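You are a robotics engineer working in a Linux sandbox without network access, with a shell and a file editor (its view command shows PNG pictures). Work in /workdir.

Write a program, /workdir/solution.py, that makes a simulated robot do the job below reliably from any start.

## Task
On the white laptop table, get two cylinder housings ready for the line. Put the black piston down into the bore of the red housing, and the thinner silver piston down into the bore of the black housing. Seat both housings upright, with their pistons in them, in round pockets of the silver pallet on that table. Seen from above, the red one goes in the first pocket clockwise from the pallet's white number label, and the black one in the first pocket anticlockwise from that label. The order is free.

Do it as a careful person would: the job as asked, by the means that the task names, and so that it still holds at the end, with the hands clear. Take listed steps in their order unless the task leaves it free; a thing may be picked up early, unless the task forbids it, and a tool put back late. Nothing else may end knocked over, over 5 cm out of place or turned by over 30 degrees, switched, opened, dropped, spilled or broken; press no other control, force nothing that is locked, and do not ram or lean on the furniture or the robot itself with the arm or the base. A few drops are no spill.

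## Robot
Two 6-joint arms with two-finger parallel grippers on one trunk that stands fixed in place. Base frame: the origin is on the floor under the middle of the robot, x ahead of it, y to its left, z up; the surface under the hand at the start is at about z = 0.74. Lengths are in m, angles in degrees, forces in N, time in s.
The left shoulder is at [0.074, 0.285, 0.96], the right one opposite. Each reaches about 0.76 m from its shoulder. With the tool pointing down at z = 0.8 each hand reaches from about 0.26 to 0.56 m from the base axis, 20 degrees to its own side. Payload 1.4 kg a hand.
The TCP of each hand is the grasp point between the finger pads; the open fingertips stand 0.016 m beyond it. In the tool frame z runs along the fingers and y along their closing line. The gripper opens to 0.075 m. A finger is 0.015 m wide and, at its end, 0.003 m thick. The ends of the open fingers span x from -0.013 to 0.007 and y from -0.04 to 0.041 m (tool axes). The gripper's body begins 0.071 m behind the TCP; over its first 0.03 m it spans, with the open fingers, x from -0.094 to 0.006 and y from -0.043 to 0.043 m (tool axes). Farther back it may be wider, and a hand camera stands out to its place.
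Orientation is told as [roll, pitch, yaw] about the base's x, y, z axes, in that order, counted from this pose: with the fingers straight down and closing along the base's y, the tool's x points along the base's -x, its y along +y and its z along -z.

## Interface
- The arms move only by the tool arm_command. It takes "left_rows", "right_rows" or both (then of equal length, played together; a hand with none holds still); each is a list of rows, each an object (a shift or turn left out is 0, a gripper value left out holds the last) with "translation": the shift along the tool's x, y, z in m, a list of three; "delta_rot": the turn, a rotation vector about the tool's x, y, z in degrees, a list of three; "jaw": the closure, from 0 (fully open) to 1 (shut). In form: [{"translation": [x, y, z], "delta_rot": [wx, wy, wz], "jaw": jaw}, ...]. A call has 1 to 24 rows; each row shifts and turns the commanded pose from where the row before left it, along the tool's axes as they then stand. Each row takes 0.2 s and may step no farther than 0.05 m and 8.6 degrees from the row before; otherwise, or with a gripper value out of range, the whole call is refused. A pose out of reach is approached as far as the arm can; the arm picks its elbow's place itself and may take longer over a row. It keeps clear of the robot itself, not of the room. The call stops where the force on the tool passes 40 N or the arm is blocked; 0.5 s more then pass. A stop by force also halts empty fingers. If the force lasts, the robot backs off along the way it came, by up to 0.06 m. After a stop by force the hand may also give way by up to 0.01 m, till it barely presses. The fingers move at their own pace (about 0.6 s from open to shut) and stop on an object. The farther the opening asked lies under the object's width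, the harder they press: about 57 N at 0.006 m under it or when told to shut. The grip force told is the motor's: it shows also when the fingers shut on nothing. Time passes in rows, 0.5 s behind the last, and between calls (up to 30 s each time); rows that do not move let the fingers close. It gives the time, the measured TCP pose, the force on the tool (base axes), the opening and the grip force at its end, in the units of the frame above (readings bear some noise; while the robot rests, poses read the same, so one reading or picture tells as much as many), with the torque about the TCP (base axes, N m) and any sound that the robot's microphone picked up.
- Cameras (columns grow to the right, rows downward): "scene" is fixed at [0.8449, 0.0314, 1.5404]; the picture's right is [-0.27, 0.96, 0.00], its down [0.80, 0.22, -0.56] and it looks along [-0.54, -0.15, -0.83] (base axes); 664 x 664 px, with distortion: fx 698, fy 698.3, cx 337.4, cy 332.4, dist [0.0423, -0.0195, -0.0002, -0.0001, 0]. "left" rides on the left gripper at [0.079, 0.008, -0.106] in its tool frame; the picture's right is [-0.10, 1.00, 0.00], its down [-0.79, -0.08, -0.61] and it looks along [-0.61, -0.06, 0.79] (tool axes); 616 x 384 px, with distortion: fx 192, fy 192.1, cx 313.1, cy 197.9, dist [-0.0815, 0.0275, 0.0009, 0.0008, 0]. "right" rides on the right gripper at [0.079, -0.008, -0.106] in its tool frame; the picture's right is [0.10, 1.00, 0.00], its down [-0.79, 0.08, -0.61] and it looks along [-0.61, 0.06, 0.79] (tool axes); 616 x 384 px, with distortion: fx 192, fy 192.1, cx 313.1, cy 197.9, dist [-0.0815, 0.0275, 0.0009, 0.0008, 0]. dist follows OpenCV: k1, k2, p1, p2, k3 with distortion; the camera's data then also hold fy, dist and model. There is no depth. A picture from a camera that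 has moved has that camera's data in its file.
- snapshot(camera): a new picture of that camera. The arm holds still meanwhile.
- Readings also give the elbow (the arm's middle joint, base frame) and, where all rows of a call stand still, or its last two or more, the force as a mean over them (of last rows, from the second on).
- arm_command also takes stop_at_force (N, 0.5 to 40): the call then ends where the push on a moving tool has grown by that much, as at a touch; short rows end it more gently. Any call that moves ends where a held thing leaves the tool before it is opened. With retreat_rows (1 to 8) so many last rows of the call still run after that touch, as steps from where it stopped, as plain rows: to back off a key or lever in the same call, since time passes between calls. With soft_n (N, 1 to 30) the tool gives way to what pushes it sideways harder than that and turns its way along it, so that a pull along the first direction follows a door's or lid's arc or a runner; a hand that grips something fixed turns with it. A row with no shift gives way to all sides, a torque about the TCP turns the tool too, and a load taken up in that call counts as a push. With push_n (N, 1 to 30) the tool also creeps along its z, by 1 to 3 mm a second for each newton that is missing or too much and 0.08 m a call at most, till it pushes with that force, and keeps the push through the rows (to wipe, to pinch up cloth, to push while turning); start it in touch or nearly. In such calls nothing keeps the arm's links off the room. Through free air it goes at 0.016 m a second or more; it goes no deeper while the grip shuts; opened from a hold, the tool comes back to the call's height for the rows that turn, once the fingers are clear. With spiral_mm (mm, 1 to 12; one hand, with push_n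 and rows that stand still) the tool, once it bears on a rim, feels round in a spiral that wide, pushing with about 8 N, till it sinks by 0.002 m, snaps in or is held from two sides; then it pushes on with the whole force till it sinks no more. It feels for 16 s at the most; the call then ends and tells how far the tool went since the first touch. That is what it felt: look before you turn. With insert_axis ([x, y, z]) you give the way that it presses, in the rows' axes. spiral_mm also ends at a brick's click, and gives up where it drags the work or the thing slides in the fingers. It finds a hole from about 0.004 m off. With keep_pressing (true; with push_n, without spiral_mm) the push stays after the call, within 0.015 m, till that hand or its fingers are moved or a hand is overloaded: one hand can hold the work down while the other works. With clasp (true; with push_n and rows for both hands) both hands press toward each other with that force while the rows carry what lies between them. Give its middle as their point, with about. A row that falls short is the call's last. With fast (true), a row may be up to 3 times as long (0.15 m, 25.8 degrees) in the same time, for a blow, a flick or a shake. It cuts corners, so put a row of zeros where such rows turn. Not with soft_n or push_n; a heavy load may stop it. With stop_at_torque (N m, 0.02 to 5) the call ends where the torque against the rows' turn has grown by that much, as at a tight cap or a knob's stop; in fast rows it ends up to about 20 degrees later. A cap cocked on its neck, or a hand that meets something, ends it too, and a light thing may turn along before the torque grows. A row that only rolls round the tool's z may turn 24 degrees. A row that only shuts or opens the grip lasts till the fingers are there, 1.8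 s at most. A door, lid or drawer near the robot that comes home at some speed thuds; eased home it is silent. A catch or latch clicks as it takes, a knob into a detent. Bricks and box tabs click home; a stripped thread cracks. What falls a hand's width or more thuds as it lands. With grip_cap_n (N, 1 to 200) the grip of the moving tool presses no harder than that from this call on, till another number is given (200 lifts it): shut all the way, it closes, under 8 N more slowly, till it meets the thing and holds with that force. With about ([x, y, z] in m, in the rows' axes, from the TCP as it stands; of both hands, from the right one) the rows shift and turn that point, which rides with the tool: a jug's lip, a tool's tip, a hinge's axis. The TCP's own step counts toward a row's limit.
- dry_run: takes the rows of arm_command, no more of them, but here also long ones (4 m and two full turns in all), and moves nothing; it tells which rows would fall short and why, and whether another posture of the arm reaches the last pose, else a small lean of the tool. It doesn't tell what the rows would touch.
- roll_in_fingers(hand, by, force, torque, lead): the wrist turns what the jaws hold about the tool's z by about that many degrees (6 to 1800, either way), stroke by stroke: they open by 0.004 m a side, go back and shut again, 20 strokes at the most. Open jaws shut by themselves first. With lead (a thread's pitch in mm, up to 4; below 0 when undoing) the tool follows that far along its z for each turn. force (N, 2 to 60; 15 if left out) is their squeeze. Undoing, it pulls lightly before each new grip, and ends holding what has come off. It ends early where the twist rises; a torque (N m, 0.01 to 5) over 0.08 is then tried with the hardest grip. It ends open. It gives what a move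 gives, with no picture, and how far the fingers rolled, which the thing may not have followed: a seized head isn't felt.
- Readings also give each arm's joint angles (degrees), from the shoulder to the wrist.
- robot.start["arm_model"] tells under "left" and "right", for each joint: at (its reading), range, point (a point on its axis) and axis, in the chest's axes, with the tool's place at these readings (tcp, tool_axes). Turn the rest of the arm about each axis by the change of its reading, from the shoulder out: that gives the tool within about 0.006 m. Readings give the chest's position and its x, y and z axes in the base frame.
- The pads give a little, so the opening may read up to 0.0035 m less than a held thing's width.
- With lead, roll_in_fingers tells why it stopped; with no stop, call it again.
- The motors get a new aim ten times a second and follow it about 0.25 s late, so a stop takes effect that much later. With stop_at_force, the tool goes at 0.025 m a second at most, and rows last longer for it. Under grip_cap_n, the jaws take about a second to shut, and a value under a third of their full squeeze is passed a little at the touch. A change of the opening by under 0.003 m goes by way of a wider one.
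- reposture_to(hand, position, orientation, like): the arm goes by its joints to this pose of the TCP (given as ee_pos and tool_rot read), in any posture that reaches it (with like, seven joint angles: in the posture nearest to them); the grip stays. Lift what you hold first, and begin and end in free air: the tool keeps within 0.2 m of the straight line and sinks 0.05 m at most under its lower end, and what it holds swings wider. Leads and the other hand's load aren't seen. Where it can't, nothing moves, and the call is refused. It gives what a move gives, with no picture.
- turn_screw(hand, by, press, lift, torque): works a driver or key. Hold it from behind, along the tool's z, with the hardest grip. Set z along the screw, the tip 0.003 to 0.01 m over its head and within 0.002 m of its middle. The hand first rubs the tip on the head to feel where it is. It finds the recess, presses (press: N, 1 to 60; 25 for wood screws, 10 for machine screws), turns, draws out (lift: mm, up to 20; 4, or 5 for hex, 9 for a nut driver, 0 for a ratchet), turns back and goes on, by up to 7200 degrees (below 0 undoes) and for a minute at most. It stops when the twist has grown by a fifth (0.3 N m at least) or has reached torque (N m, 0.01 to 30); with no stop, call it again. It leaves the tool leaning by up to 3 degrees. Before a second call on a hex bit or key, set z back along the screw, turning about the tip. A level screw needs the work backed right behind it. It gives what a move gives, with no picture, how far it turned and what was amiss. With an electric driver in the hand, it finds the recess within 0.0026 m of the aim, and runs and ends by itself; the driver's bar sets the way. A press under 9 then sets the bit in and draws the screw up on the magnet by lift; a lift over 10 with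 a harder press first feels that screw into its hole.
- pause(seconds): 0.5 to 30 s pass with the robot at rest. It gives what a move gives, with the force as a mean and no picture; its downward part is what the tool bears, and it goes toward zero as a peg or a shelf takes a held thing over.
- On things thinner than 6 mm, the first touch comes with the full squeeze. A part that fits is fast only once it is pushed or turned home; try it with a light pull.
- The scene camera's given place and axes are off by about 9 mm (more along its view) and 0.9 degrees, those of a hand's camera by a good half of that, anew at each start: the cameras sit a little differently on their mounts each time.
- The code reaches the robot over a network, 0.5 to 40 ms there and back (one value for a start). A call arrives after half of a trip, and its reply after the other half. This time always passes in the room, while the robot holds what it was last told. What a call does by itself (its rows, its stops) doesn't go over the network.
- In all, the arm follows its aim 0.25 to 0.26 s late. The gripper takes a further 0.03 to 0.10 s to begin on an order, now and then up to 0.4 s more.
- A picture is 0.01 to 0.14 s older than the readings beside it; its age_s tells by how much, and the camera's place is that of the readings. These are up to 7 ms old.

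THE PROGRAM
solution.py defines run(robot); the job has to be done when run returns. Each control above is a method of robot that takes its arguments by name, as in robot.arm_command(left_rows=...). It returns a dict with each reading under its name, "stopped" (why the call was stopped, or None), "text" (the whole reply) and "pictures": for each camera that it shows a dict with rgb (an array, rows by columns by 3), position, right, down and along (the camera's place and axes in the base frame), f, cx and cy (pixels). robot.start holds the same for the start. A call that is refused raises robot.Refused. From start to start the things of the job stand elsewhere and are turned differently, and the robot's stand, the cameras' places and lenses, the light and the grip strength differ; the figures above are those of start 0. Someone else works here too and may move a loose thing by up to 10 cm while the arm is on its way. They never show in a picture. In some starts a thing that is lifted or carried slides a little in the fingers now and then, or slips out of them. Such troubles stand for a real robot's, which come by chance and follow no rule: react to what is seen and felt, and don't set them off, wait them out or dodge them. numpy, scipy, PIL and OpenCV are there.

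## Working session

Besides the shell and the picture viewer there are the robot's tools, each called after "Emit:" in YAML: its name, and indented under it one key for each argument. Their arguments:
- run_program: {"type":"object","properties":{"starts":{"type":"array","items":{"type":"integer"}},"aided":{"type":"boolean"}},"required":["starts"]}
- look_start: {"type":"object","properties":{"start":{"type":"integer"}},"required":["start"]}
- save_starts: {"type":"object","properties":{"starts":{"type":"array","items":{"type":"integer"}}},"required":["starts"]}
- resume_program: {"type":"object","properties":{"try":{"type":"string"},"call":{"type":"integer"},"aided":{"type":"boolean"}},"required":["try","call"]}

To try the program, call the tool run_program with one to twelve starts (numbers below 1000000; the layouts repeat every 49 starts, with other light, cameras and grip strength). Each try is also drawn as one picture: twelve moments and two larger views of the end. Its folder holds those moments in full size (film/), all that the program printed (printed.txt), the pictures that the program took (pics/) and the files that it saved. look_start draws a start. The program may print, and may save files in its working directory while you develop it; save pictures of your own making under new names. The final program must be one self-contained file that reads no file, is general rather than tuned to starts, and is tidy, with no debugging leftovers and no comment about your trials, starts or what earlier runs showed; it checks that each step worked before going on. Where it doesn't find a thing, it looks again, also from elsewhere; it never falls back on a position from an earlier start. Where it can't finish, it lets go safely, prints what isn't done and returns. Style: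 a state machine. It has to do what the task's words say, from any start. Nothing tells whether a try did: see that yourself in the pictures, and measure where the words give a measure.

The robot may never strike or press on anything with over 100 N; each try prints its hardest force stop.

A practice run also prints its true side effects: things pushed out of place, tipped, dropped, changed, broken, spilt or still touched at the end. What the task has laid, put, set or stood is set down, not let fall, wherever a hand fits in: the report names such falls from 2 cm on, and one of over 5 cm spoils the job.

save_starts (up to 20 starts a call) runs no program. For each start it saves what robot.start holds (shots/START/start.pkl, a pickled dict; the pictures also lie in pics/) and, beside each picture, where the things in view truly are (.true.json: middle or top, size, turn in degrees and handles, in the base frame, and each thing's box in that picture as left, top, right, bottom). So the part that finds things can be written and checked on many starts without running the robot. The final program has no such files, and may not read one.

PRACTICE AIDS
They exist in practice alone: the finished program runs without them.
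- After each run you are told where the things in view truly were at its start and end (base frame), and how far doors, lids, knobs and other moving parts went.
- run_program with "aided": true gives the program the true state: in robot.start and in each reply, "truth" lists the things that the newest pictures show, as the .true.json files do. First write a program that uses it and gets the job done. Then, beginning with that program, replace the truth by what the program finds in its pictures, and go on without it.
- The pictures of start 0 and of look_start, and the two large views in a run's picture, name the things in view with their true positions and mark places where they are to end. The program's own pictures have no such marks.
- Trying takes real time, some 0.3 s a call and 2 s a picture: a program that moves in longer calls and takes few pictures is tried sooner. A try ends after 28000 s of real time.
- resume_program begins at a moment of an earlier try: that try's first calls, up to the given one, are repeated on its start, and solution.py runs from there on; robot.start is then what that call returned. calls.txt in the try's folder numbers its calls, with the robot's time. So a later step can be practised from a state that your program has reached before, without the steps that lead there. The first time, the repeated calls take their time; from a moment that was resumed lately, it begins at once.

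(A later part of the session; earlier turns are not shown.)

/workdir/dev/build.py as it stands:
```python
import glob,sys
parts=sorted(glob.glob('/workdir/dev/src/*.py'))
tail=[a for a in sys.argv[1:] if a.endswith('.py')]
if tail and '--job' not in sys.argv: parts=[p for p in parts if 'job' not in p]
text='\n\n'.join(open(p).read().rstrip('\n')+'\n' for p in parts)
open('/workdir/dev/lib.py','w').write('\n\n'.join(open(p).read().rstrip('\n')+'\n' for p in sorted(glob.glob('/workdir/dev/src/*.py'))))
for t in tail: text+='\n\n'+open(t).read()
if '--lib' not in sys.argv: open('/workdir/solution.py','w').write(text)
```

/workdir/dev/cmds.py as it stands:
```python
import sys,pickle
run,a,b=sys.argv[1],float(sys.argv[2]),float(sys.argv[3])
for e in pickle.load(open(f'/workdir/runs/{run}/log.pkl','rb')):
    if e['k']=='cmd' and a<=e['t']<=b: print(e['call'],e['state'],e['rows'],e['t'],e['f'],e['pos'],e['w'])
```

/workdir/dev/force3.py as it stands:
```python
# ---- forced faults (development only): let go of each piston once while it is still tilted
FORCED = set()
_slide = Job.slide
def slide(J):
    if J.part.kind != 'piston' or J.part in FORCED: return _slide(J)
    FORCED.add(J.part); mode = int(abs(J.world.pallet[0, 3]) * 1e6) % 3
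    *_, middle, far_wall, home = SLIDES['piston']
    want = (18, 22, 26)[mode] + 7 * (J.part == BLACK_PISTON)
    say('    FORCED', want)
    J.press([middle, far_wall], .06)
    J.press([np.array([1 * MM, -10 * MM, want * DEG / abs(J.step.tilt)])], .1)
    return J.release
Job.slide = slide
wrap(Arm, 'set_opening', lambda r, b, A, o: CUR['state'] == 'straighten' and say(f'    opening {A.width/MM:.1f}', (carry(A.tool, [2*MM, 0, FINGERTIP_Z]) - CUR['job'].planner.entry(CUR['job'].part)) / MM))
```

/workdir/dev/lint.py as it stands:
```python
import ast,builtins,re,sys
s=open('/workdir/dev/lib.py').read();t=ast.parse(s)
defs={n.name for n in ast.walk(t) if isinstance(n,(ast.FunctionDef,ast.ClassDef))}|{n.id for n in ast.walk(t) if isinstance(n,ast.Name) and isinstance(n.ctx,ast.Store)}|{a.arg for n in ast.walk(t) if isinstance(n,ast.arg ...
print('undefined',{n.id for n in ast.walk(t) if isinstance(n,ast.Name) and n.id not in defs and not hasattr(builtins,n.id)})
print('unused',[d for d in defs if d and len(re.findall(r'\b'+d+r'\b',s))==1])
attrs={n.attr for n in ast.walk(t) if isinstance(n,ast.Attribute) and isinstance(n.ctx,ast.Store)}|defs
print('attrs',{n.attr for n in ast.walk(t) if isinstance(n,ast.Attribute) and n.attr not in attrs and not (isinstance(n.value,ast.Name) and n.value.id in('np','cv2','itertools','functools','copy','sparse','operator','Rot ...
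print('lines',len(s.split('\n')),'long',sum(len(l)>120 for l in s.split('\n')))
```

Emit:
run_program:
  starts: [289,292,293,294,295,296,297,298]
  aided: true

```text
start 289: the program ran to its end; ended at 266 s after 176 calls; force stops 0; side effects: none; picture: runs/047_start289/film.png
truly, at the start (base frame, m): large piston middle [0.554, -0.272, 0.752], turned 47.0 degrees; housing red top [0.612, -0.131, 0.743], turned 105.0 degrees; small piston middle [0.511, -0.375, 0.752], turned 0.0 degrees; housing black top [0.4, -0.131, 0.75], turned -90.0 degrees; large-bore housing middle [0.612, -0.131, 0.752], turned 95.0 degrees; fourth pocket of pallet 04 top [0.456, 0.038, 0.777], turned 32.0 degrees; small-bore housing middle [0.4, -0.134, 0.759], turned 3.0 degrees; second pocket of pallet 04 top [0.398, 0.133, 0.777], turned 32.0 degrees; laptop lid middle [0.323, -0.518, 0.869], turned to 125.1 degrees (shut 0.0, open 135.0); carrier pallet middle [0.397, 0.068, 0.76], turned 32.0 degrees; laptop middle [0.192, -0.378, 0.752], turned -137.0 degrees; network lead middle [0.481, -0.049, 0.746]; network plug tab middle [0.308, -0.215, 0.765], turned to -0.0 degrees (shut 0.0, open 18.0); network plug middle [0.309, -0.214, 0.754], turned -137.0 degrees; large-bore housing middle [0.481, -0.339, 0.752], turned 135.0 degrees
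truly, at the end (base frame, m): large piston middle [0.455, 0.036, 0.792], turned 96.0 degrees; housing red top [0.455, 0.036, 0.78], turned 134.0 degrees; small piston middle [0.395, 0.129, 0.792], turned 137.0 degrees; housing black top [0.394, 0.129, 0.78], turned 64.0 degrees; large-bore housing middle [0.455, 0.036, 0.789], turned 124.0 degrees; fourth pocket of pallet 04 top [0.454, 0.036, 0.777], turned 32.0 degrees; small-bore housing middle [0.394, 0.129, 0.789], turned 158.0 degrees; second pocket of pallet 04 top [0.394, 0.129, 0.777], turned 32.0 degrees; laptop lid middle [0.323, -0.518, 0.868], turned to 125.4 degrees (shut 0.0, open 135.0); laptop middle [0.192, -0.378, 0.752], turned -137.0 degrees; network plug tab middle [0.308, -0.215, 0.765], turned to -0.0 degrees (shut 0.0, open 18.0); network plug middle [0.309, -0.214, 0.754], turned -137.0 degrees; large-bore housing middle [0.481, -0.339, 0.752], turned 135.0 degrees
truly, parts that move: laptop lid turns from 0 (shut) to 135 (open) degrees: 125.1 at the start, 125.1 to 125.4 on the way, 125.4 at the end; network plug tab turns from 0 (shut) to 18 (open) degrees: -0 at the start, -0 to -0 on the way, -0 at the end; air pressure knob turns from 0 (shut) to 240 (open) degrees: 180 at the start, 180 to 180 on the way, 180 at the end
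Done: both housings are in their pockets, each with its piston.

start 292: the program ran to its end; ended at 289 s after 170 calls; force stops 0; side effects: none; picture: runs/047_start292/film.png
truly, at the start (base frame, m): large piston middle [0.624, -0.069, 0.752], turned -151.0 degrees; housing red top [0.637, -0.152, 0.743], turned 170.0 degrees; small piston middle [0.438, -0.416, 0.752], turned -40.0 degrees; housing black top [0.468, -0.095, 0.743], turned -85.0 degrees; large-bore housing middle [0.637, -0.152, 0.752], turned 160.0 degrees; fourth pocket of pallet 04 top [0.405, 0.142, 0.777], turned 134.0 degrees; small-bore housing middle [0.468, -0.095, 0.752], turned 9.0 degrees; second pocket of pallet 04 top [0.325, 0.065, 0.777], turned 134.0 degrees; carrier pallet middle [0.388, 0.078, 0.76], turned 134.0 degrees; network plug tab middle [0.308, -0.215, 0.765], turned to -0.0 degrees (shut 0.0, open 18.0); network plug middle [0.309, -0.214, 0.754], turned -137.0 degrees; network lead middle [0.479, -0.046, 0.745]; laptop lid middle [0.323, -0.518, 0.869], turned to 125.1 degrees (shut 0.0, open 135.0); laptop middle [0.192, -0.378, 0.752], turned -137.0 degrees; large-bore housing middle [0.481, -0.339, 0.752], turned 135.0 degrees; air pressure knob middle [0.751, 0.126, 0.943], turned to 180.0 degrees (shut 0.0, open 240.0)
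truly, at the end (base frame, m): large piston middle [0.397, 0.133, 0.792], turned -119.0 degrees; housing red top [0.398, 0.134, 0.78], turned -152.0 degrees; small piston middle [0.321, 0.056, 0.792], turned -29.0 degrees; housing black top [0.321, 0.056, 0.78], turned -57.0 degrees; large-bore housing middle [0.398, 0.134, 0.789], turned -162.0 degrees; fourth pocket of pallet 04 top [0.398, 0.134, 0.777], turned 136.0 degrees; small-bore housing middle [0.321, 0.056, 0.789], turned 37.0 degrees; second pocket of pallet 04 top [0.32, 0.055, 0.777], turned 136.0 degrees; laptop lid middle [0.323, -0.518, 0.868], turned to 125.4 degrees (shut 0.0, open 135.0); laptop middle [0.192, -0.378, 0.752], turned -137.0 degrees; network plug tab middle [0.308, -0.215, 0.765], turned to -0.0 degrees (shut 0.0, open 18.0); network plug middle [0.309, -0.214, 0.754], turned -137.0 degrees; charging lead middle [0.334, -0.618, 0.745]; large-bore housing middle [0.481, -0.339, 0.752], turned 135.0 degrees
truly, parts that move: network plug tab turns from 0 (shut) to 18 (open) degrees: -0 at the start, -0 to -0 on the way, -0 at the end; laptop lid turns from 0 (shut) to 135 (open) degrees: 125.1 at the start, 79.8 to 125.4 on the way, 125.4 at the end; air pressure knob turns from 0 (shut) to 240 (open) degrees: 180 at the start, 180 to 180 on the way, 180 at the end
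Done: both housings are in their pockets, each with its piston.

start 293: the program ran to its end; ended at 241 s after 185 calls; force stops 0; side effects: none; picture: runs/047_start293/film.png
truly, at the start (base frame, m): large piston middle [0.723, -0.103, 0.752], turned -59.0 degrees; housing red top [0.67, -0.185, 0.743], turned 33.0 degrees; small piston middle [0.497, -0.241, 0.752], turned 8.0 degrees; housing black top [0.581, -0.234, 0.743], turned -98.0 degrees; large-bore housing middle [0.67, -0.185, 0.752], turned 23.0 degrees; fourth pocket of pallet 04 top [0.304, -0.078, 0.777], turned -55.0 degrees; small-bore housing middle [0.581, -0.234, 0.752], turned -4.0 degrees; second pocket of pallet 04 top [0.395, -0.015, 0.777], turned -55.0 degrees; carrier pallet middle [0.331, -0.018, 0.76], turned -55.0 degrees; network plug tab middle [0.344, -0.25, 0.765], turned to -0.0 degrees (shut 0.0, open 18.0); network plug middle [0.344, -0.25, 0.754], turned -137.0 degrees; network lead middle [0.514, -0.081, 0.745]; laptop middle [0.228, -0.413, 0.752], turned -137.0 degrees; large-bore housing middle [0.516, -0.375, 0.752], turned 135.0 degrees; laptop lid middle [0.358, -0.553, 0.869], turned to 125.1 degrees (shut 0.0, open 135.0)
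truly, at the end (base frame, m): large piston middle [0.305, -0.079, 0.792], turned 3.0 degrees; housing red top [0.305, -0.078, 0.78], turned 80.0 degrees; small piston middle [0.395, -0.014, 0.792], turned 44.0 degrees; housing black top [0.395, -0.014, 0.78], turned -66.0 degrees; large-bore housing middle [0.305, -0.078, 0.789], turned 70.0 degrees; fourth pocket of pallet 04 top [0.304, -0.078, 0.777], turned -55.0 degrees; small-bore housing middle [0.395, -0.014, 0.789], turned 28.0 degrees; second pocket of pallet 04 top [0.396, -0.015, 0.777], turned -55.0 degrees; laptop lid middle [0.358, -0.553, 0.869], turned to 125.1 degrees (shut 0.0, open 135.0); laptop middle [0.228, -0.413, 0.752], turned -137.0 degrees; network plug tab middle [0.344, -0.25, 0.765], turned to -0.0 degrees (shut 0.0, open 18.0); network plug middle [0.344, -0.25, 0.754], turned -137.0 degrees
truly, parts that move: network plug tab turns from 0 (shut) to 18 (open) degrees: -0 at the start, -0 to -0 on the way, -0 at the end; laptop lid turns from 0 (shut) to 135 (open) degrees: 125.1 at the start, 125.1 to 125.1 on the way, 125.1 at the end; air pressure knob turns from 0 (shut) to 240 (open) degrees: 180 at the start, 180 to 180 on the way, 180 at the end
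Done: both housings are in their pockets, each with its piston.

start 294: the program ran to its end; ended at 251 s after 172 calls; force stops 0; side effects: none; picture: runs/047_start294/film.png
truly, at the start (base frame, m): large piston middle [0.654, -0.234, 0.752], turned -20.0 degrees; housing red top [0.497, -0.279, 0.743], turned -120.0 degrees; small piston middle [0.449, -0.339, 0.752], turned -133.0 degrees; housing black top [0.462, -0.214, 0.743], turned -99.0 degrees; large-bore housing middle [0.497, -0.279, 0.752], turned -130.0 degrees; fourth pocket of pallet 04 top [0.367, -0.044, 0.777], turned -20.0 degrees; small-bore housing middle [0.462, -0.214, 0.752], turned -5.0 degrees; second pocket of pallet 04 top [0.405, 0.061, 0.777], turned -20.0 degrees; network plug tab middle [0.308, -0.285, 0.765], turned to -0.0 degrees (shut 0.0, open 18.0); network plug middle [0.309, -0.285, 0.754], turned -137.0 degrees; carrier pallet middle [0.354, 0.021, 0.76], turned -20.0 degrees; large-bore housing middle [0.481, -0.41, 0.752], turned 135.0 degrees; laptop lid middle [0.323, -0.588, 0.869], turned to 125.1 degrees (shut 0.0, open 135.0); laptop middle [0.192, -0.448, 0.752], turned -137.0 degrees; network lead middle [0.479, -0.116, 0.745]; paper sheet middle [0.721, -0.371, 0.74]
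truly, at the end (base frame, m): large piston middle [0.36, -0.051, 0.792], turned -3.0 degrees; housing red top [0.36, -0.05, 0.78], turned 11.0 degrees; small piston middle [0.397, 0.055, 0.792], turned -71.0 degrees; housing black top [0.397, 0.055, 0.78], turned -61.0 degrees; large-bore housing middle [0.36, -0.05, 0.789], turned 1.0 degrees; fourth pocket of pallet 04 top [0.359, -0.051, 0.777], turned -20.0 degrees; small-bore housing middle [0.397, 0.055, 0.789], turned 33.0 degrees; second pocket of pallet 04 top [0.396, 0.054, 0.777], turned -20.0 degrees; laptop lid middle [0.323, -0.588, 0.869], turned to 125.1 degrees (shut 0.0, open 135.0); laptop middle [0.192, -0.448, 0.752], turned -137.0 degrees; network plug tab middle [0.308, -0.285, 0.765], turned to -0.0 degrees (shut 0.0, open 18.0); network plug middle [0.309, -0.285, 0.754], turned -137.0 degrees; large-bore housing middle [0.481, -0.41, 0.752], turned 135.0 degrees
truly, parts that move: network plug tab turns from 0 (shut) to 18 (open) degrees: -0 at the start, -0 to -0 on the way, -0 at the end; laptop lid turns from 0 (shut) to 135 (open) degrees: 125.1 at the start, 125.1 to 125.1 on the way, 125.1 at the end; air pressure knob turns from 0 (shut) to 240 (open) degrees: 180 at the start, 180 to 180 on the way, 180 at the end
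the red housing is not seated
Done: both housings are in their pockets, each with its piston.

start 295: the program ran to its end; ended at 188 s after 138 calls; force stops 0; side effects: none; picture: runs/047_start295/film.png
truly, at the start (base frame, m): large piston middle [0.627, -0.066, 0.752], turned -149.0 degrees; housing red top [0.588, -0.229, 0.743], turned -25.0 degrees; small piston middle [0.471, -0.239, 0.752], turned -112.0 degrees; housing black top [0.425, -0.1, 0.752], turned 135.0 degrees; large-bore housing middle [0.588, -0.229, 0.752], turned -35.0 degrees; fourth pocket of pallet 04 top [0.393, 0.079, 0.777], turned 83.0 degrees; small-bore housing middle [0.429, -0.102, 0.761], turned -125.0 degrees; second pocket of pallet 04 top [0.283, 0.092, 0.777], turned 83.0 degrees; carrier pallet middle [0.333, 0.052, 0.76], turned 83.0 degrees; network plug tab middle [0.308, -0.215, 0.765], turned to -0.0 degrees (shut 0.0, open 18.0); network plug middle [0.309, -0.214, 0.754], turned -137.0 degrees; large-bore housing middle [0.481, -0.339, 0.752], turned 135.0 degrees; laptop lid middle [0.323, -0.518, 0.869], turned to 125.1 degrees (shut 0.0, open 135.0); network lead middle [0.482, -0.05, 0.746]; laptop middle [0.192, -0.378, 0.752], turned -137.0 degrees; paper sheet middle [0.721, -0.3, 0.74]
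truly, at the end (base frame, m): large piston middle [0.393, 0.079, 0.792], turned -119.0 degrees; housing red top [0.394, 0.079, 0.78], turned 18.0 degrees; small piston middle [0.283, 0.093, 0.792], turned -44.0 degrees; housing black top [0.283, 0.093, 0.78], turned -165.0 degrees; large-bore housing middle [0.394, 0.079, 0.789], turned 8.0 degrees; fourth pocket of pallet 04 top [0.393, 0.079, 0.777], turned 83.0 degrees; small-bore housing middle [0.283, 0.093, 0.789], turned -71.0 degrees; second pocket of pallet 04 top [0.283, 0.093, 0.777], turned 83.0 degrees; laptop lid middle [0.323, -0.518, 0.868], turned to 125.3 degrees (shut 0.0, open 135.0); laptop middle [0.192, -0.378, 0.752], turned -137.0 degrees; network plug tab middle [0.308, -0.215, 0.765], turned to -0.0 degrees (shut 0.0, open 18.0); network plug middle [0.309, -0.214, 0.754], turned -137.0 degrees; large-bore housing middle [0.481, -0.339, 0.752], turned 135.0 degrees
truly, parts that move: network plug tab turns from 0 (shut) to 18 (open) degrees: -0 at the start, -0 to -0 on the way, -0 at the end; laptop lid turns from 0 (shut) to 135 (open) degrees: 125.1 at the start, 125.1 to 125.3 on the way, 125.3 at the end; air pressure knob turns from 0 (shut) to 240 (open) degrees: 180 at the start, 180 to 180 on the way, 180 at the end
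Done: both housings are in their pockets, each with its piston.

start 296: the program ran to its end; ended at 175 s after 126 calls; force stops 0; side effects: none; picture: runs/047_start296/film.png
truly, at the start (base frame, m): large piston middle [0.548, -0.223, 0.752], turned -164.0 degrees; housing red top [0.595, -0.26, 0.743], turned -135.0 degrees; small piston middle [0.577, -0.308, 0.752], turned -83.0 degrees; housing black top [0.474, -0.179, 0.743], turned 41.0 degrees; large-bore housing middle [0.595, -0.26, 0.752], turned -145.0 degrees; fourth pocket of pallet 04 top [0.374, -0.008, 0.777], turned 136.0 degrees; small-bore housing middle [0.474, -0.179, 0.752], turned 135.0 degrees; second pocket of pallet 04 top [0.296, -0.088, 0.777], turned 136.0 degrees; network plug tab middle [0.344, -0.25, 0.765], turned to -0.0 degrees (shut 0.0, open 18.0); network plug middle [0.344, -0.25, 0.754], turned -137.0 degrees; carrier pallet middle [0.359, -0.072, 0.76], turned 136.0 degrees; laptop middle [0.228, -0.413, 0.752], turned -137.0 degrees; laptop lid middle [0.358, -0.553, 0.869], turned to 125.1 degrees (shut 0.0, open 135.0); large-bore housing middle [0.516, -0.375, 0.752], turned 135.0 degrees; network lead middle [0.514, -0.081, 0.745]
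truly, at the end (base frame, m): large piston middle [0.374, -0.008, 0.792], turned -129.0 degrees; housing red top [0.375, -0.008, 0.78], turned -96.0 degrees; small piston middle [0.297, -0.087, 0.792], turned -30.0 degrees; housing black top [0.297, -0.087, 0.78], turned 68.0 degrees; large-bore housing middle [0.375, -0.008, 0.789], turned -106.0 degrees; fourth pocket of pallet 04 top [0.374, -0.008, 0.777], turned 136.0 degrees; small-bore housing middle [0.297, -0.087, 0.789], turned 162.0 degrees; second pocket of pallet 04 top [0.296, -0.088, 0.777], turned 136.0 degrees; laptop lid middle [0.358, -0.553, 0.869], turned to 125.1 degrees (shut 0.0, open 135.0); laptop middle [0.228, -0.413, 0.752], turned -137.0 degrees; network plug tab middle [0.344, -0.25, 0.765], turned to -0.0 degrees (shut 0.0, open 18.0); network plug middle [0.344, -0.25, 0.754], turned -137.0 degrees
truly, parts that move: network plug tab turns from 0 (shut) to 18 (open) degrees: -0 at the start, -0 to -0 on the way, -0 at the end; laptop lid turns from 0 (shut) to 135 (open) degrees: 125.1 at the start, 125.1 to 125.1 on the way, 125.1 at the end; air pressure knob turns from 0 (shut) to 240 (open) degrees: 180 at the start, 180 to 180 on the way, 180 at the end
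Done: both housings are in their pockets, each with its piston.

start 297: the program ran to its end; ended at 231 s after 171 calls; force stops 0; side effects: none; picture: runs/047_start297/film.png
truly, at the start (base frame, m): large piston middle [0.722, -0.152, 0.752], turned -23.0 degrees; housing red top [0.643, -0.247, 0.743], turned -109.0 degrees; small piston middle [0.559, -0.354, 0.752], turned 131.0 degrees; housing black top [0.545, -0.301, 0.743], turned 37.0 degrees; large-bore housing middle [0.643, -0.247, 0.752], turned -119.0 degrees; fourth pocket of pallet 04 top [0.451, 0.04, 0.777], turned 78.0 degrees; small-bore housing middle [0.545, -0.301, 0.752], turned 131.0 degrees; second pocket of pallet 04 top [0.342, 0.063, 0.777], turned 78.0 degrees; network plug tab middle [0.344, -0.25, 0.765], turned to -0.0 degrees (shut 0.0, open 18.0); network plug middle [0.344, -0.25, 0.754], turned -137.0 degrees; carrier pallet middle [0.389, 0.018, 0.76], turned 78.0 degrees; large-bore housing middle [0.516, -0.375, 0.752], turned 135.0 degrees; laptop lid middle [0.358, -0.553, 0.869], turned to 125.1 degrees (shut 0.0, open 135.0); laptop middle [0.228, -0.413, 0.752], turned -137.0 degrees; network lead middle [0.514, -0.081, 0.745]; charging plug middle [0.235, -0.597, 0.752], turned -137.0 degrees
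truly, at the end (base frame, m): large piston middle [0.45, 0.04, 0.792], turned 12.0 degrees; housing red top [0.45, 0.039, 0.78], turned -82.0 degrees; small piston middle [0.343, 0.064, 0.792], turned -165.0 degrees; housing black top [0.343, 0.064, 0.78], turned 50.0 degrees; large-bore housing middle [0.45, 0.039, 0.789], turned -92.0 degrees; fourth pocket of pallet 04 top [0.451, 0.04, 0.777], turned 78.0 degrees; small-bore housing middle [0.343, 0.064, 0.789], turned 144.0 degrees; second pocket of pallet 04 top [0.343, 0.063, 0.777], turned 78.0 degrees; laptop lid middle [0.358, -0.553, 0.869], turned to 125.1 degrees (shut 0.0, open 135.0); laptop middle [0.228, -0.413, 0.752], turned -137.0 degrees; network plug tab middle [0.344, -0.25, 0.765], turned to -0.0 degrees (shut 0.0, open 18.0); network plug middle [0.344, -0.25, 0.754], turned -137.0 degrees; charging plug middle [0.235, -0.597, 0.752], turned -137.0 degrees
truly, parts that move: network plug tab turns from 0 (shut) to 18 (open) degrees: -0 at the start, -0 to -0 on the way, -0 at the end; laptop lid turns from 0 (shut) to 135 (open) degrees: 125.1 at the start, 125.1 to 125.1 on the way, 125.1 at the end; air pressure knob turns from 0 (shut) to 240 (open) degrees: 180 at the start, 180 to 180 on the way, 180 at the end
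Done: both housings are in their pockets, each with its piston.

start 298: the program ran to its end; ended at 235 s after 165 calls; force stops 0; side effects: none; picture: runs/047_start298/film.png
truly, at the start (base frame, m): large piston middle [0.709, -0.232, 0.752], turned 93.0 degrees; housing red top [0.677, -0.28, 0.743], turned 126.0 degrees; small piston middle [0.607, -0.32, 0.752], turned -165.0 degrees; housing black top [0.515, -0.298, 0.743], turned -93.0 degrees; large-bore housing middle [0.677, -0.28, 0.752], turned 116.0 degrees; fourth pocket of pallet 04 top [0.259, -0.065, 0.777], turned -122.0 degrees; small-bore housing middle [0.515, -0.298, 0.752], turned 1.0 degrees; second pocket of pallet 04 top [0.353, -0.124, 0.777], turned -122.0 degrees; carrier pallet middle [0.325, -0.066, 0.76], turned -122.0 degrees; network plug tab middle [0.379, -0.285, 0.765], turned to -0.0 degrees (shut 0.0, open 18.0); network plug middle [0.379, -0.285, 0.754], turned -137.0 degrees; laptop middle [0.263, -0.448, 0.752], turned -137.0 degrees; network lead middle [0.549, -0.116, 0.745]; laptop lid middle [0.394, -0.588, 0.869], turned to 125.1 degrees (shut 0.0, open 135.0); large-bore housing middle [0.552, -0.41, 0.752], turned 135.0 degrees
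truly, at the end (base frame, m): large piston middle [0.26, -0.064, 0.792], turned 173.0 degrees; housing red top [0.26, -0.064, 0.78], turned -133.0 degrees; small piston middle [0.353, -0.124, 0.792], turned -142.0 degrees; housing black top [0.353, -0.124, 0.78], turned -59.0 degrees; large-bore housing middle [0.26, -0.064, 0.789], turned -143.0 degrees; fourth pocket of pallet 04 top [0.26, -0.064, 0.777], turned -122.0 degrees; small-bore housing middle [0.353, -0.124, 0.789], turned 35.0 degrees; second pocket of pallet 04 top [0.353, -0.123, 0.777], turned -122.0 degrees; laptop lid middle [0.394, -0.588, 0.869], turned to 125.1 degrees (shut 0.0, open 135.0); laptop middle [0.263, -0.448, 0.752], turned -137.0 degrees; network plug tab middle [0.379, -0.285, 0.765], turned to -0.0 degrees (shut 0.0, open 18.0); network plug middle [0.379, -0.285, 0.754], turned -137.0 degrees
truly, parts that move: network plug tab turns from 0 (shut) to 18 (open) degrees: -0 at the start, -0 to -0 on the way, -0 at the end; laptop lid turns from 0 (shut) to 135 (open) degrees: 125.1 at the start, 125.1 to 125.1 on the way, 125.1 at the end; air pressure knob turns from 0 (shut) to 240 (open) degrees: 180 at the start, 180 to 180 on the way, 180 at the end
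the silver piston is not seated
Done: both housings are in their pockets, each with its piston.
```

```bash
cd /workdir/dev; grep -n "not seated" -B3 -A28 ../runs/047_start298/log.txt | grep -v "correct sup\|look " | cut -c1-150; grep -h "piston True\|piston False" ../runs/047_*/log.txt
```

```text
200-    seating 0.73 TRUE [ 1. -1. 12.] t0
201-    housing True [-0.2 -0.4 -0.1] tilt 0.2
202-    piston False (array([1., 1., 6.]), 11.1) TRUE [ 4.  0. 21.] t17
203:    PRINT the silver piston is not seated
204-    lodged [4. 1. 3.] TRUE [ 4.  0. 21.] t17
205- 167.2 c116 straighten silver piston r w12.2 q[ 35.  17. 120.  22.  20.  43.] cpu20
206-    opening 24.1 [29.8  0.5 17.4]
209-    pallet True moved [ 1.7 -2.5  0.1]
212-    pallet True moved [-0.8 -0.5 -0. ]
213-    opening 7.0 [4.5 2.  2.8]
214- 181.5 c127 release silver piston r w7.0 q[31. 34. 98. 48. -2. -3.] cpu21
215- 184.5 c130 inspect silver piston r w12.5 q[31. 30. 94. 55. -2. -3.] cpu21
218-    pallet True moved [-0.4  2.5  0.1]
219-      fit black housing x7 merit 0.82 sup 0.64 seen 1.00 ev 38 z 776.9 tilt 2.1
220-    seating 0.77 TRUE [ 0. -1. 12.] t0
221-    housing True [-1.6 -1.4 -0.1] tilt 0.4
222-    piston True (array([-1. , -0.5,  2. ]), 12.8) TRUE [ 0. -1. 15.] t0
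223- 186.8 c132 choose silver piston r w12.5 q[ 32.  13. 128.   9.  -1.  -1.] cpu21
224- 186.8 c132 approach black piston r w12.5 q[ 32.  13. 128.   9.  -1.  -1.] cpu22
225-    grasp cost 1.1 lean 50 skew 0 far [ 0.  0. 60.] at [ 712.7 -221.4  740. ] tilt 0
226-    short by 9 [-0.3  0.8 -0.2  0.  -0.1  0. ]
228-      fit black piston x1 merit 1.07 sup 0.72 seen 1.00 ev 29 z 738.8 tilt 1.7
229-      fit black piston x1 merit 1.07 sup 0.72 seen 1.00 ev 29 z 738.8 tilt 1.7
230-      fit black piston x48 merit 1.05 sup 0.70 seen 1.00 ev 28 z 739.4 tilt 2.7
    discover black piston True [ 558.1 -256.2  740. ] 0
    discover silver piston True [ 515.1 -358.8  740. ] 0
    piston True (array([0.5, 0.5, 1. ]), 12.8) TRUE [ 1.  0. 15.] t0
    piston True (array([ 0.5,  0.5, -1. ]), 12.2) TRUE [ 1.  0. 15.] t0
    piston True (array([0.5, 0.5, 1. ]), 12.8) TRUE [ 1.  0. 15.] t0
    discover black piston True [631.2 -98.8 740. ] 0
    discover silver piston False False False
    discover silver piston True [ 453.3 -445.2  740. ] 0
    piston True (array([-0.5,  0. ,  0. ]), 12.2) TRUE [-1. -1. 15.] t0
    piston True (array([0., 0., 1.]), 12.8) TRUE [ 1.  1. 15.] t0
    piston True (array([ 0. ,  0.5, -1. ]), 12.2) TRUE [-1. -1. 15.] t0
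    discover black piston True [733.8 -93.8 740. ] 0
    discover silver piston True [ 507.8 -229.3  740. ] 0
    piston True (array([0.5, 0.5, 1. ]), 12.8) TRUE [-1.  1. 15.] t0
    piston True (array([ 0. , -0.5, -1. ]), 8.7) TRUE [ 1. -1. 15.] t0
    piston True (array([ 0. , -0.5,  2. ]), 12.8) TRUE [-1.  1. 15.] t0
    discover black piston True [ 658.4 -251.2  740. ] 0
    discover silver piston True [ 453. -355.  740.] 0
    piston True (array([0., 0., 2.]), 12.8) TRUE [ 1.  1. 15.] t0
    piston True (array([ 0., -1.,  0.]), 12.0) TRUE [ 1.  0. 15.] t0
    piston True (array([0., 0., 2.]), 12.8) TRUE [ 1.  1. 15.] t0
    discover black piston True [621.6 -75.7 740. ] 0
    discover silver piston True [ 464.6 -246.8  740. ] 0
    piston True (array([ 1.,  1., -2.]), 11.9) TRUE [ 0.  0. 15.] t0
    piston True (array([-0.5, -1. ,  2. ]), 12.8) TRUE [ 0.  0. 15.] t0
    piston True (array([ 1.,  1., -2.]), 11.7) TRUE [ 0.  0. 15.] t0
    discover black piston True [ 549.8 -221.8  740. ] 0
    discover silver piston True [ 577.8 -307.8  740. ] 0
    piston True (array([-1.,  0., -1.]), 11.3) TRUE [ 0.  0. 15.] t0
    piston True (array([1., 1., 0.]), 12.8) TRUE [ 1.  1. 15.] t0
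    piston True (array([-1.,  0., -1.]), 11.1) TRUE [ 0.  0. 15.] t0
    discover black piston True [ 695.8 -164.8  740. ] 0
    discover silver piston False False False
    discover silver piston True [ 533.6 -368.2  740. ] 0
    piston True (array([-1.,  0.,  0.]), 10.8) TRUE [-1.  0. 15.] t0
    piston True (array([0.5, 0.5, 1. ]), 12.8) TRUE [ 0.  1. 15.] t0
    piston True (array([-0.5,  0.5, -1. ]), 10.3) TRUE [-1.  0. 15.] t0
    discover black piston True [ 707.1 -220.2  740. ] 0
    discover silver piston True [ 604.8 -306.5  740. ] 0
    piston False (array([-1., -1.,  8.]), 12.1) TRUE [ 4.  0. 21.] t17
    piston False (array([ 0.5, -0.5,  3. ]), 7.6) TRUE [ 4.  0. 21.] t17
    piston False (array([ 1., -1.,  6.]), 5.7) TRUE [ 4.  0. 21.] t17
    piston False (array([1., 1., 6.]), 11.1) TRUE [ 4.  0. 21.] t17
    piston True (array([-1. , -0.5,  2. ]), 12.8) TRUE [ 0. -1. 15.] t0
    piston True (array([ 0.5,  1. , -1. ]), 11.4) TRUE [ 0.  0. 15.] t0
    piston True (array([-0.5,  0. ,  2. ]), 12.8) TRUE [ 0. -1. 15.] t0
```

```bash
cd /workdir/dev; cp -r src bak/src_047; sed -n 36,90p ../runs/046_start289/log.txt | grep -v "correct sup\|look " | cut -c1-170; python cmds.py 046_start289 50 82
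```

```text
      fit black housing x1 merit 0.94 sup 0.61 seen 1.00 ev 46 z 746.5 tilt 20.2
    part True moved [-0.6  2.1  0.1] tilt 20
      fit black housing x1 merit 0.93 sup 0.59 seen 1.00 ev 43 z 747.0 tilt 21.5
    part True moved [-2.   2.1  0.4] tilt 22
  50.5 c24 grip black housing r w56.3 q[ 24.  27. 126.   5.   8.  66.] cpu14
    grasp error (tool) [-0.3 -0.8  0.4]
  53.4 c27 lift black housing r w39.3 q[ 24.  27. 126.   5.   8.  66.] cpu14
    hold [10.3  0.3 23.3] lean 15.8 change [2.7 0.3 0.2] -8.0   
  56.0 c30 carry black housing r w39.2 q[ 21.  16. 126.  17.   7.  63.] cpu14
  56.0 c30 put_aside black housing r w39.2 q[ 21.  16. 126.  17.   7.  63.] cpu14
    PRINT put_aside: something holds the arm back
  59.5 c31 recover black housing r w38.8 q[ 14.  35. 100.  33.  -4.   4.] cpu14
    anchored None
    short by 22 [-1.2 -0.3 -0.2 -1.5  3.7 -0.7]
    short by 14 [-0.4 -0.2 -0.3 -0.9  3.  -0.6]
    anchored None
  64.6 c36 carry black housing r w38.8 q[ 15.  28. 111.  24.  -3.  12.] cpu14
  64.6 c36 put_aside black housing r w38.8 q[ 15.  28. 111.  24.  -3.  12.] cpu14
    PRINT put_aside: something holds the arm back
  67.2 c37 recover black housing r w38.8 q[ 14.  35. 100.  35. -12. -26.] cpu14
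    anchored None
    short by 19 [-1.  -0.7  0.3  0.3  4.  -0.6]
    short by 17 [-0.5 -0.2 -0.2  1.   4.4  0. ]
    anchored None
  72.3 c42 carry black housing r w39.0 q[ 13.  30. 108.  28. -14. -19.] cpu14
  72.3 c42 put_aside black housing r w39.0 q[ 13.  30. 108.  28. -14. -19.] cpu15
    short by 17 [ 1.3  1.   0.5 -0.5 -1.4  1.2]
  81.9 c48 choose black housing r w56.0 q[12. 35. 99. 32.  9. 31.] cpu15
  81.9 c48 approach black housing r w56.0 q[12. 35. 99. 32.  9. 31.] cpu16
    grasp cost 1.3 lean 30 skew 0 far [ 0.  0. 60.] at [ 459.2 -195.2  740. ] tilt 0
      fit black housing x1 merit 0.97 sup 0.66 seen 1.00 ev 49 z 739.4 tilt 2.1
      fit black housing x1 merit 0.97 sup 0.66 seen 1.00 ev 49 z 739.4 tilt 2.1
      fit black housing x48 merit 0.97 sup 0.67 seen 1.00 ev 50 z 739.8 tilt 1.9
    part True moved [-1.2 -2.7  0. ] tilt 0
      fit black piston x1 merit 1.08 sup 0.77 seen 1.00 ev 31 z 738.2 tilt 1.2
      fit black housing x1 merit 0.95 sup 0.67 seen 1.00 ev 52 z 739.3 tilt 1.9
    part True moved [-0.2  0.7  0. ] tilt 0
      fit black housing x1 merit 0.90 sup 0.63 seen 1.00 ev 48 z 741.1 tilt 2.4
    part True moved [0.7 0.1 0. ] tilt 0
  90.4 c56 grip black housing r w56.0 q[ 12.  31. 123.  -2.   0.   2.] cpu17
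    grasp error (tool) [ 0.3 -0.5 -1.9]
  93.4 c59 lift black housing r w39.2 q[ 12.  31. 123.  -2.   0.   2.] cpu17
    hold [ 7.7 -0.1 25.8] lean 28.7 change [-0.1 -0.1  0.8] -1.4   
  96.1 c62 carry black housing r w39.0 q[ 12.  22. 120.  10.   0.   1.] cpu17
24 approach 1 50.5 [1.8, -0.7, -3.2] [0.3959, -0.1329, 0.7671] 0.0563
25 grip 1 51.2 [-0.5, 0.4, -0.1] [0.3955, -0.1332, 0.7667] 0.0563
26 grip 1 52.7 [1.1, -0.2, -0.4] [0.398, -0.132, 0.7677] 0.0393
27 grip 1 53.4 [0.5, -0.6, -0.1] [0.3981, -0.1321, 0.7678] 0.0393
28 lift 4 54.7 [-1.5, 1.8, -0.7] [0.3987, -0.1348, 0.7965] 0.0393
29 lift 3 56.0 [6.0, 4.3, -5.7] [0.3914, -0.1495, 0.8229] 0.0392
31 put_aside 14 59.5 [-4.2, 4.7, -2.2] [0.4373, -0.1913, 0.7998] 0.0388
33 recover 4 61.6 [3.2, 4.8, -2.7] [0.435, -0.19, 0.802] 0.0388
34 recover 2 62.5 [3.9, 4.6, -2.9] [0.4341, -0.1909, 0.8046] 0.0388
35 recover 4 63.8 [6.2, 4.7, -3.3] [0.4251, -0.1856, 0.8103] 0.0388
37 put_aside 10 67.2 [-4.7, 5.3, -2.7] [0.4358, -0.1915, 0.8001] 0.0388
39 recover 4 69.3 [3.0, 7.1, -4.8] [0.426, -0.1943, 0.802] 0.0388
40 recover 3 70.4 [4.7, 8.1, -5.7] [0.4246, -0.1938, 0.8046] 0.039
41 recover 3 71.5 [-2.5, 3.4, -3.0] [0.4233, -0.1901, 0.8049] 0.039
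43 put_aside 16 76.1 [-8.5, -2.5, 0.4] [0.4605, -0.2276, 0.8121] 0.0387
44 put_aside 3 77.2 [-0.7, -0.6, 3.3] [0.4543, -0.2221, 0.7849] 0.0387
45 put_aside 6 79.0 [4.0, -0.4, 1.0] [0.4559, -0.2161, 0.7616] 0.0387
46 put_aside 1 79.7 [3.1, 0.5, -1.9] [0.4562, -0.2181, 0.7624] 0.0387
47 put_aside 1 80.6 [-0.7, 0.5, -1.8] [0.4561, -0.2181, 0.7623] 0.056
48 put_aside 4 81.9 [-2.4, 0.7, -2.2] [0.4589, -0.2186, 0.8017] 0.056
```

```bash
cd /workdir/dev; python build.py; python lint.py | tail -1; tail -3 ../solution.py; cp ../solution.py bak/solution_clean_048.py
```

```text
lines 2456 long 0

def run(robot):
    Job(robot).run()
```

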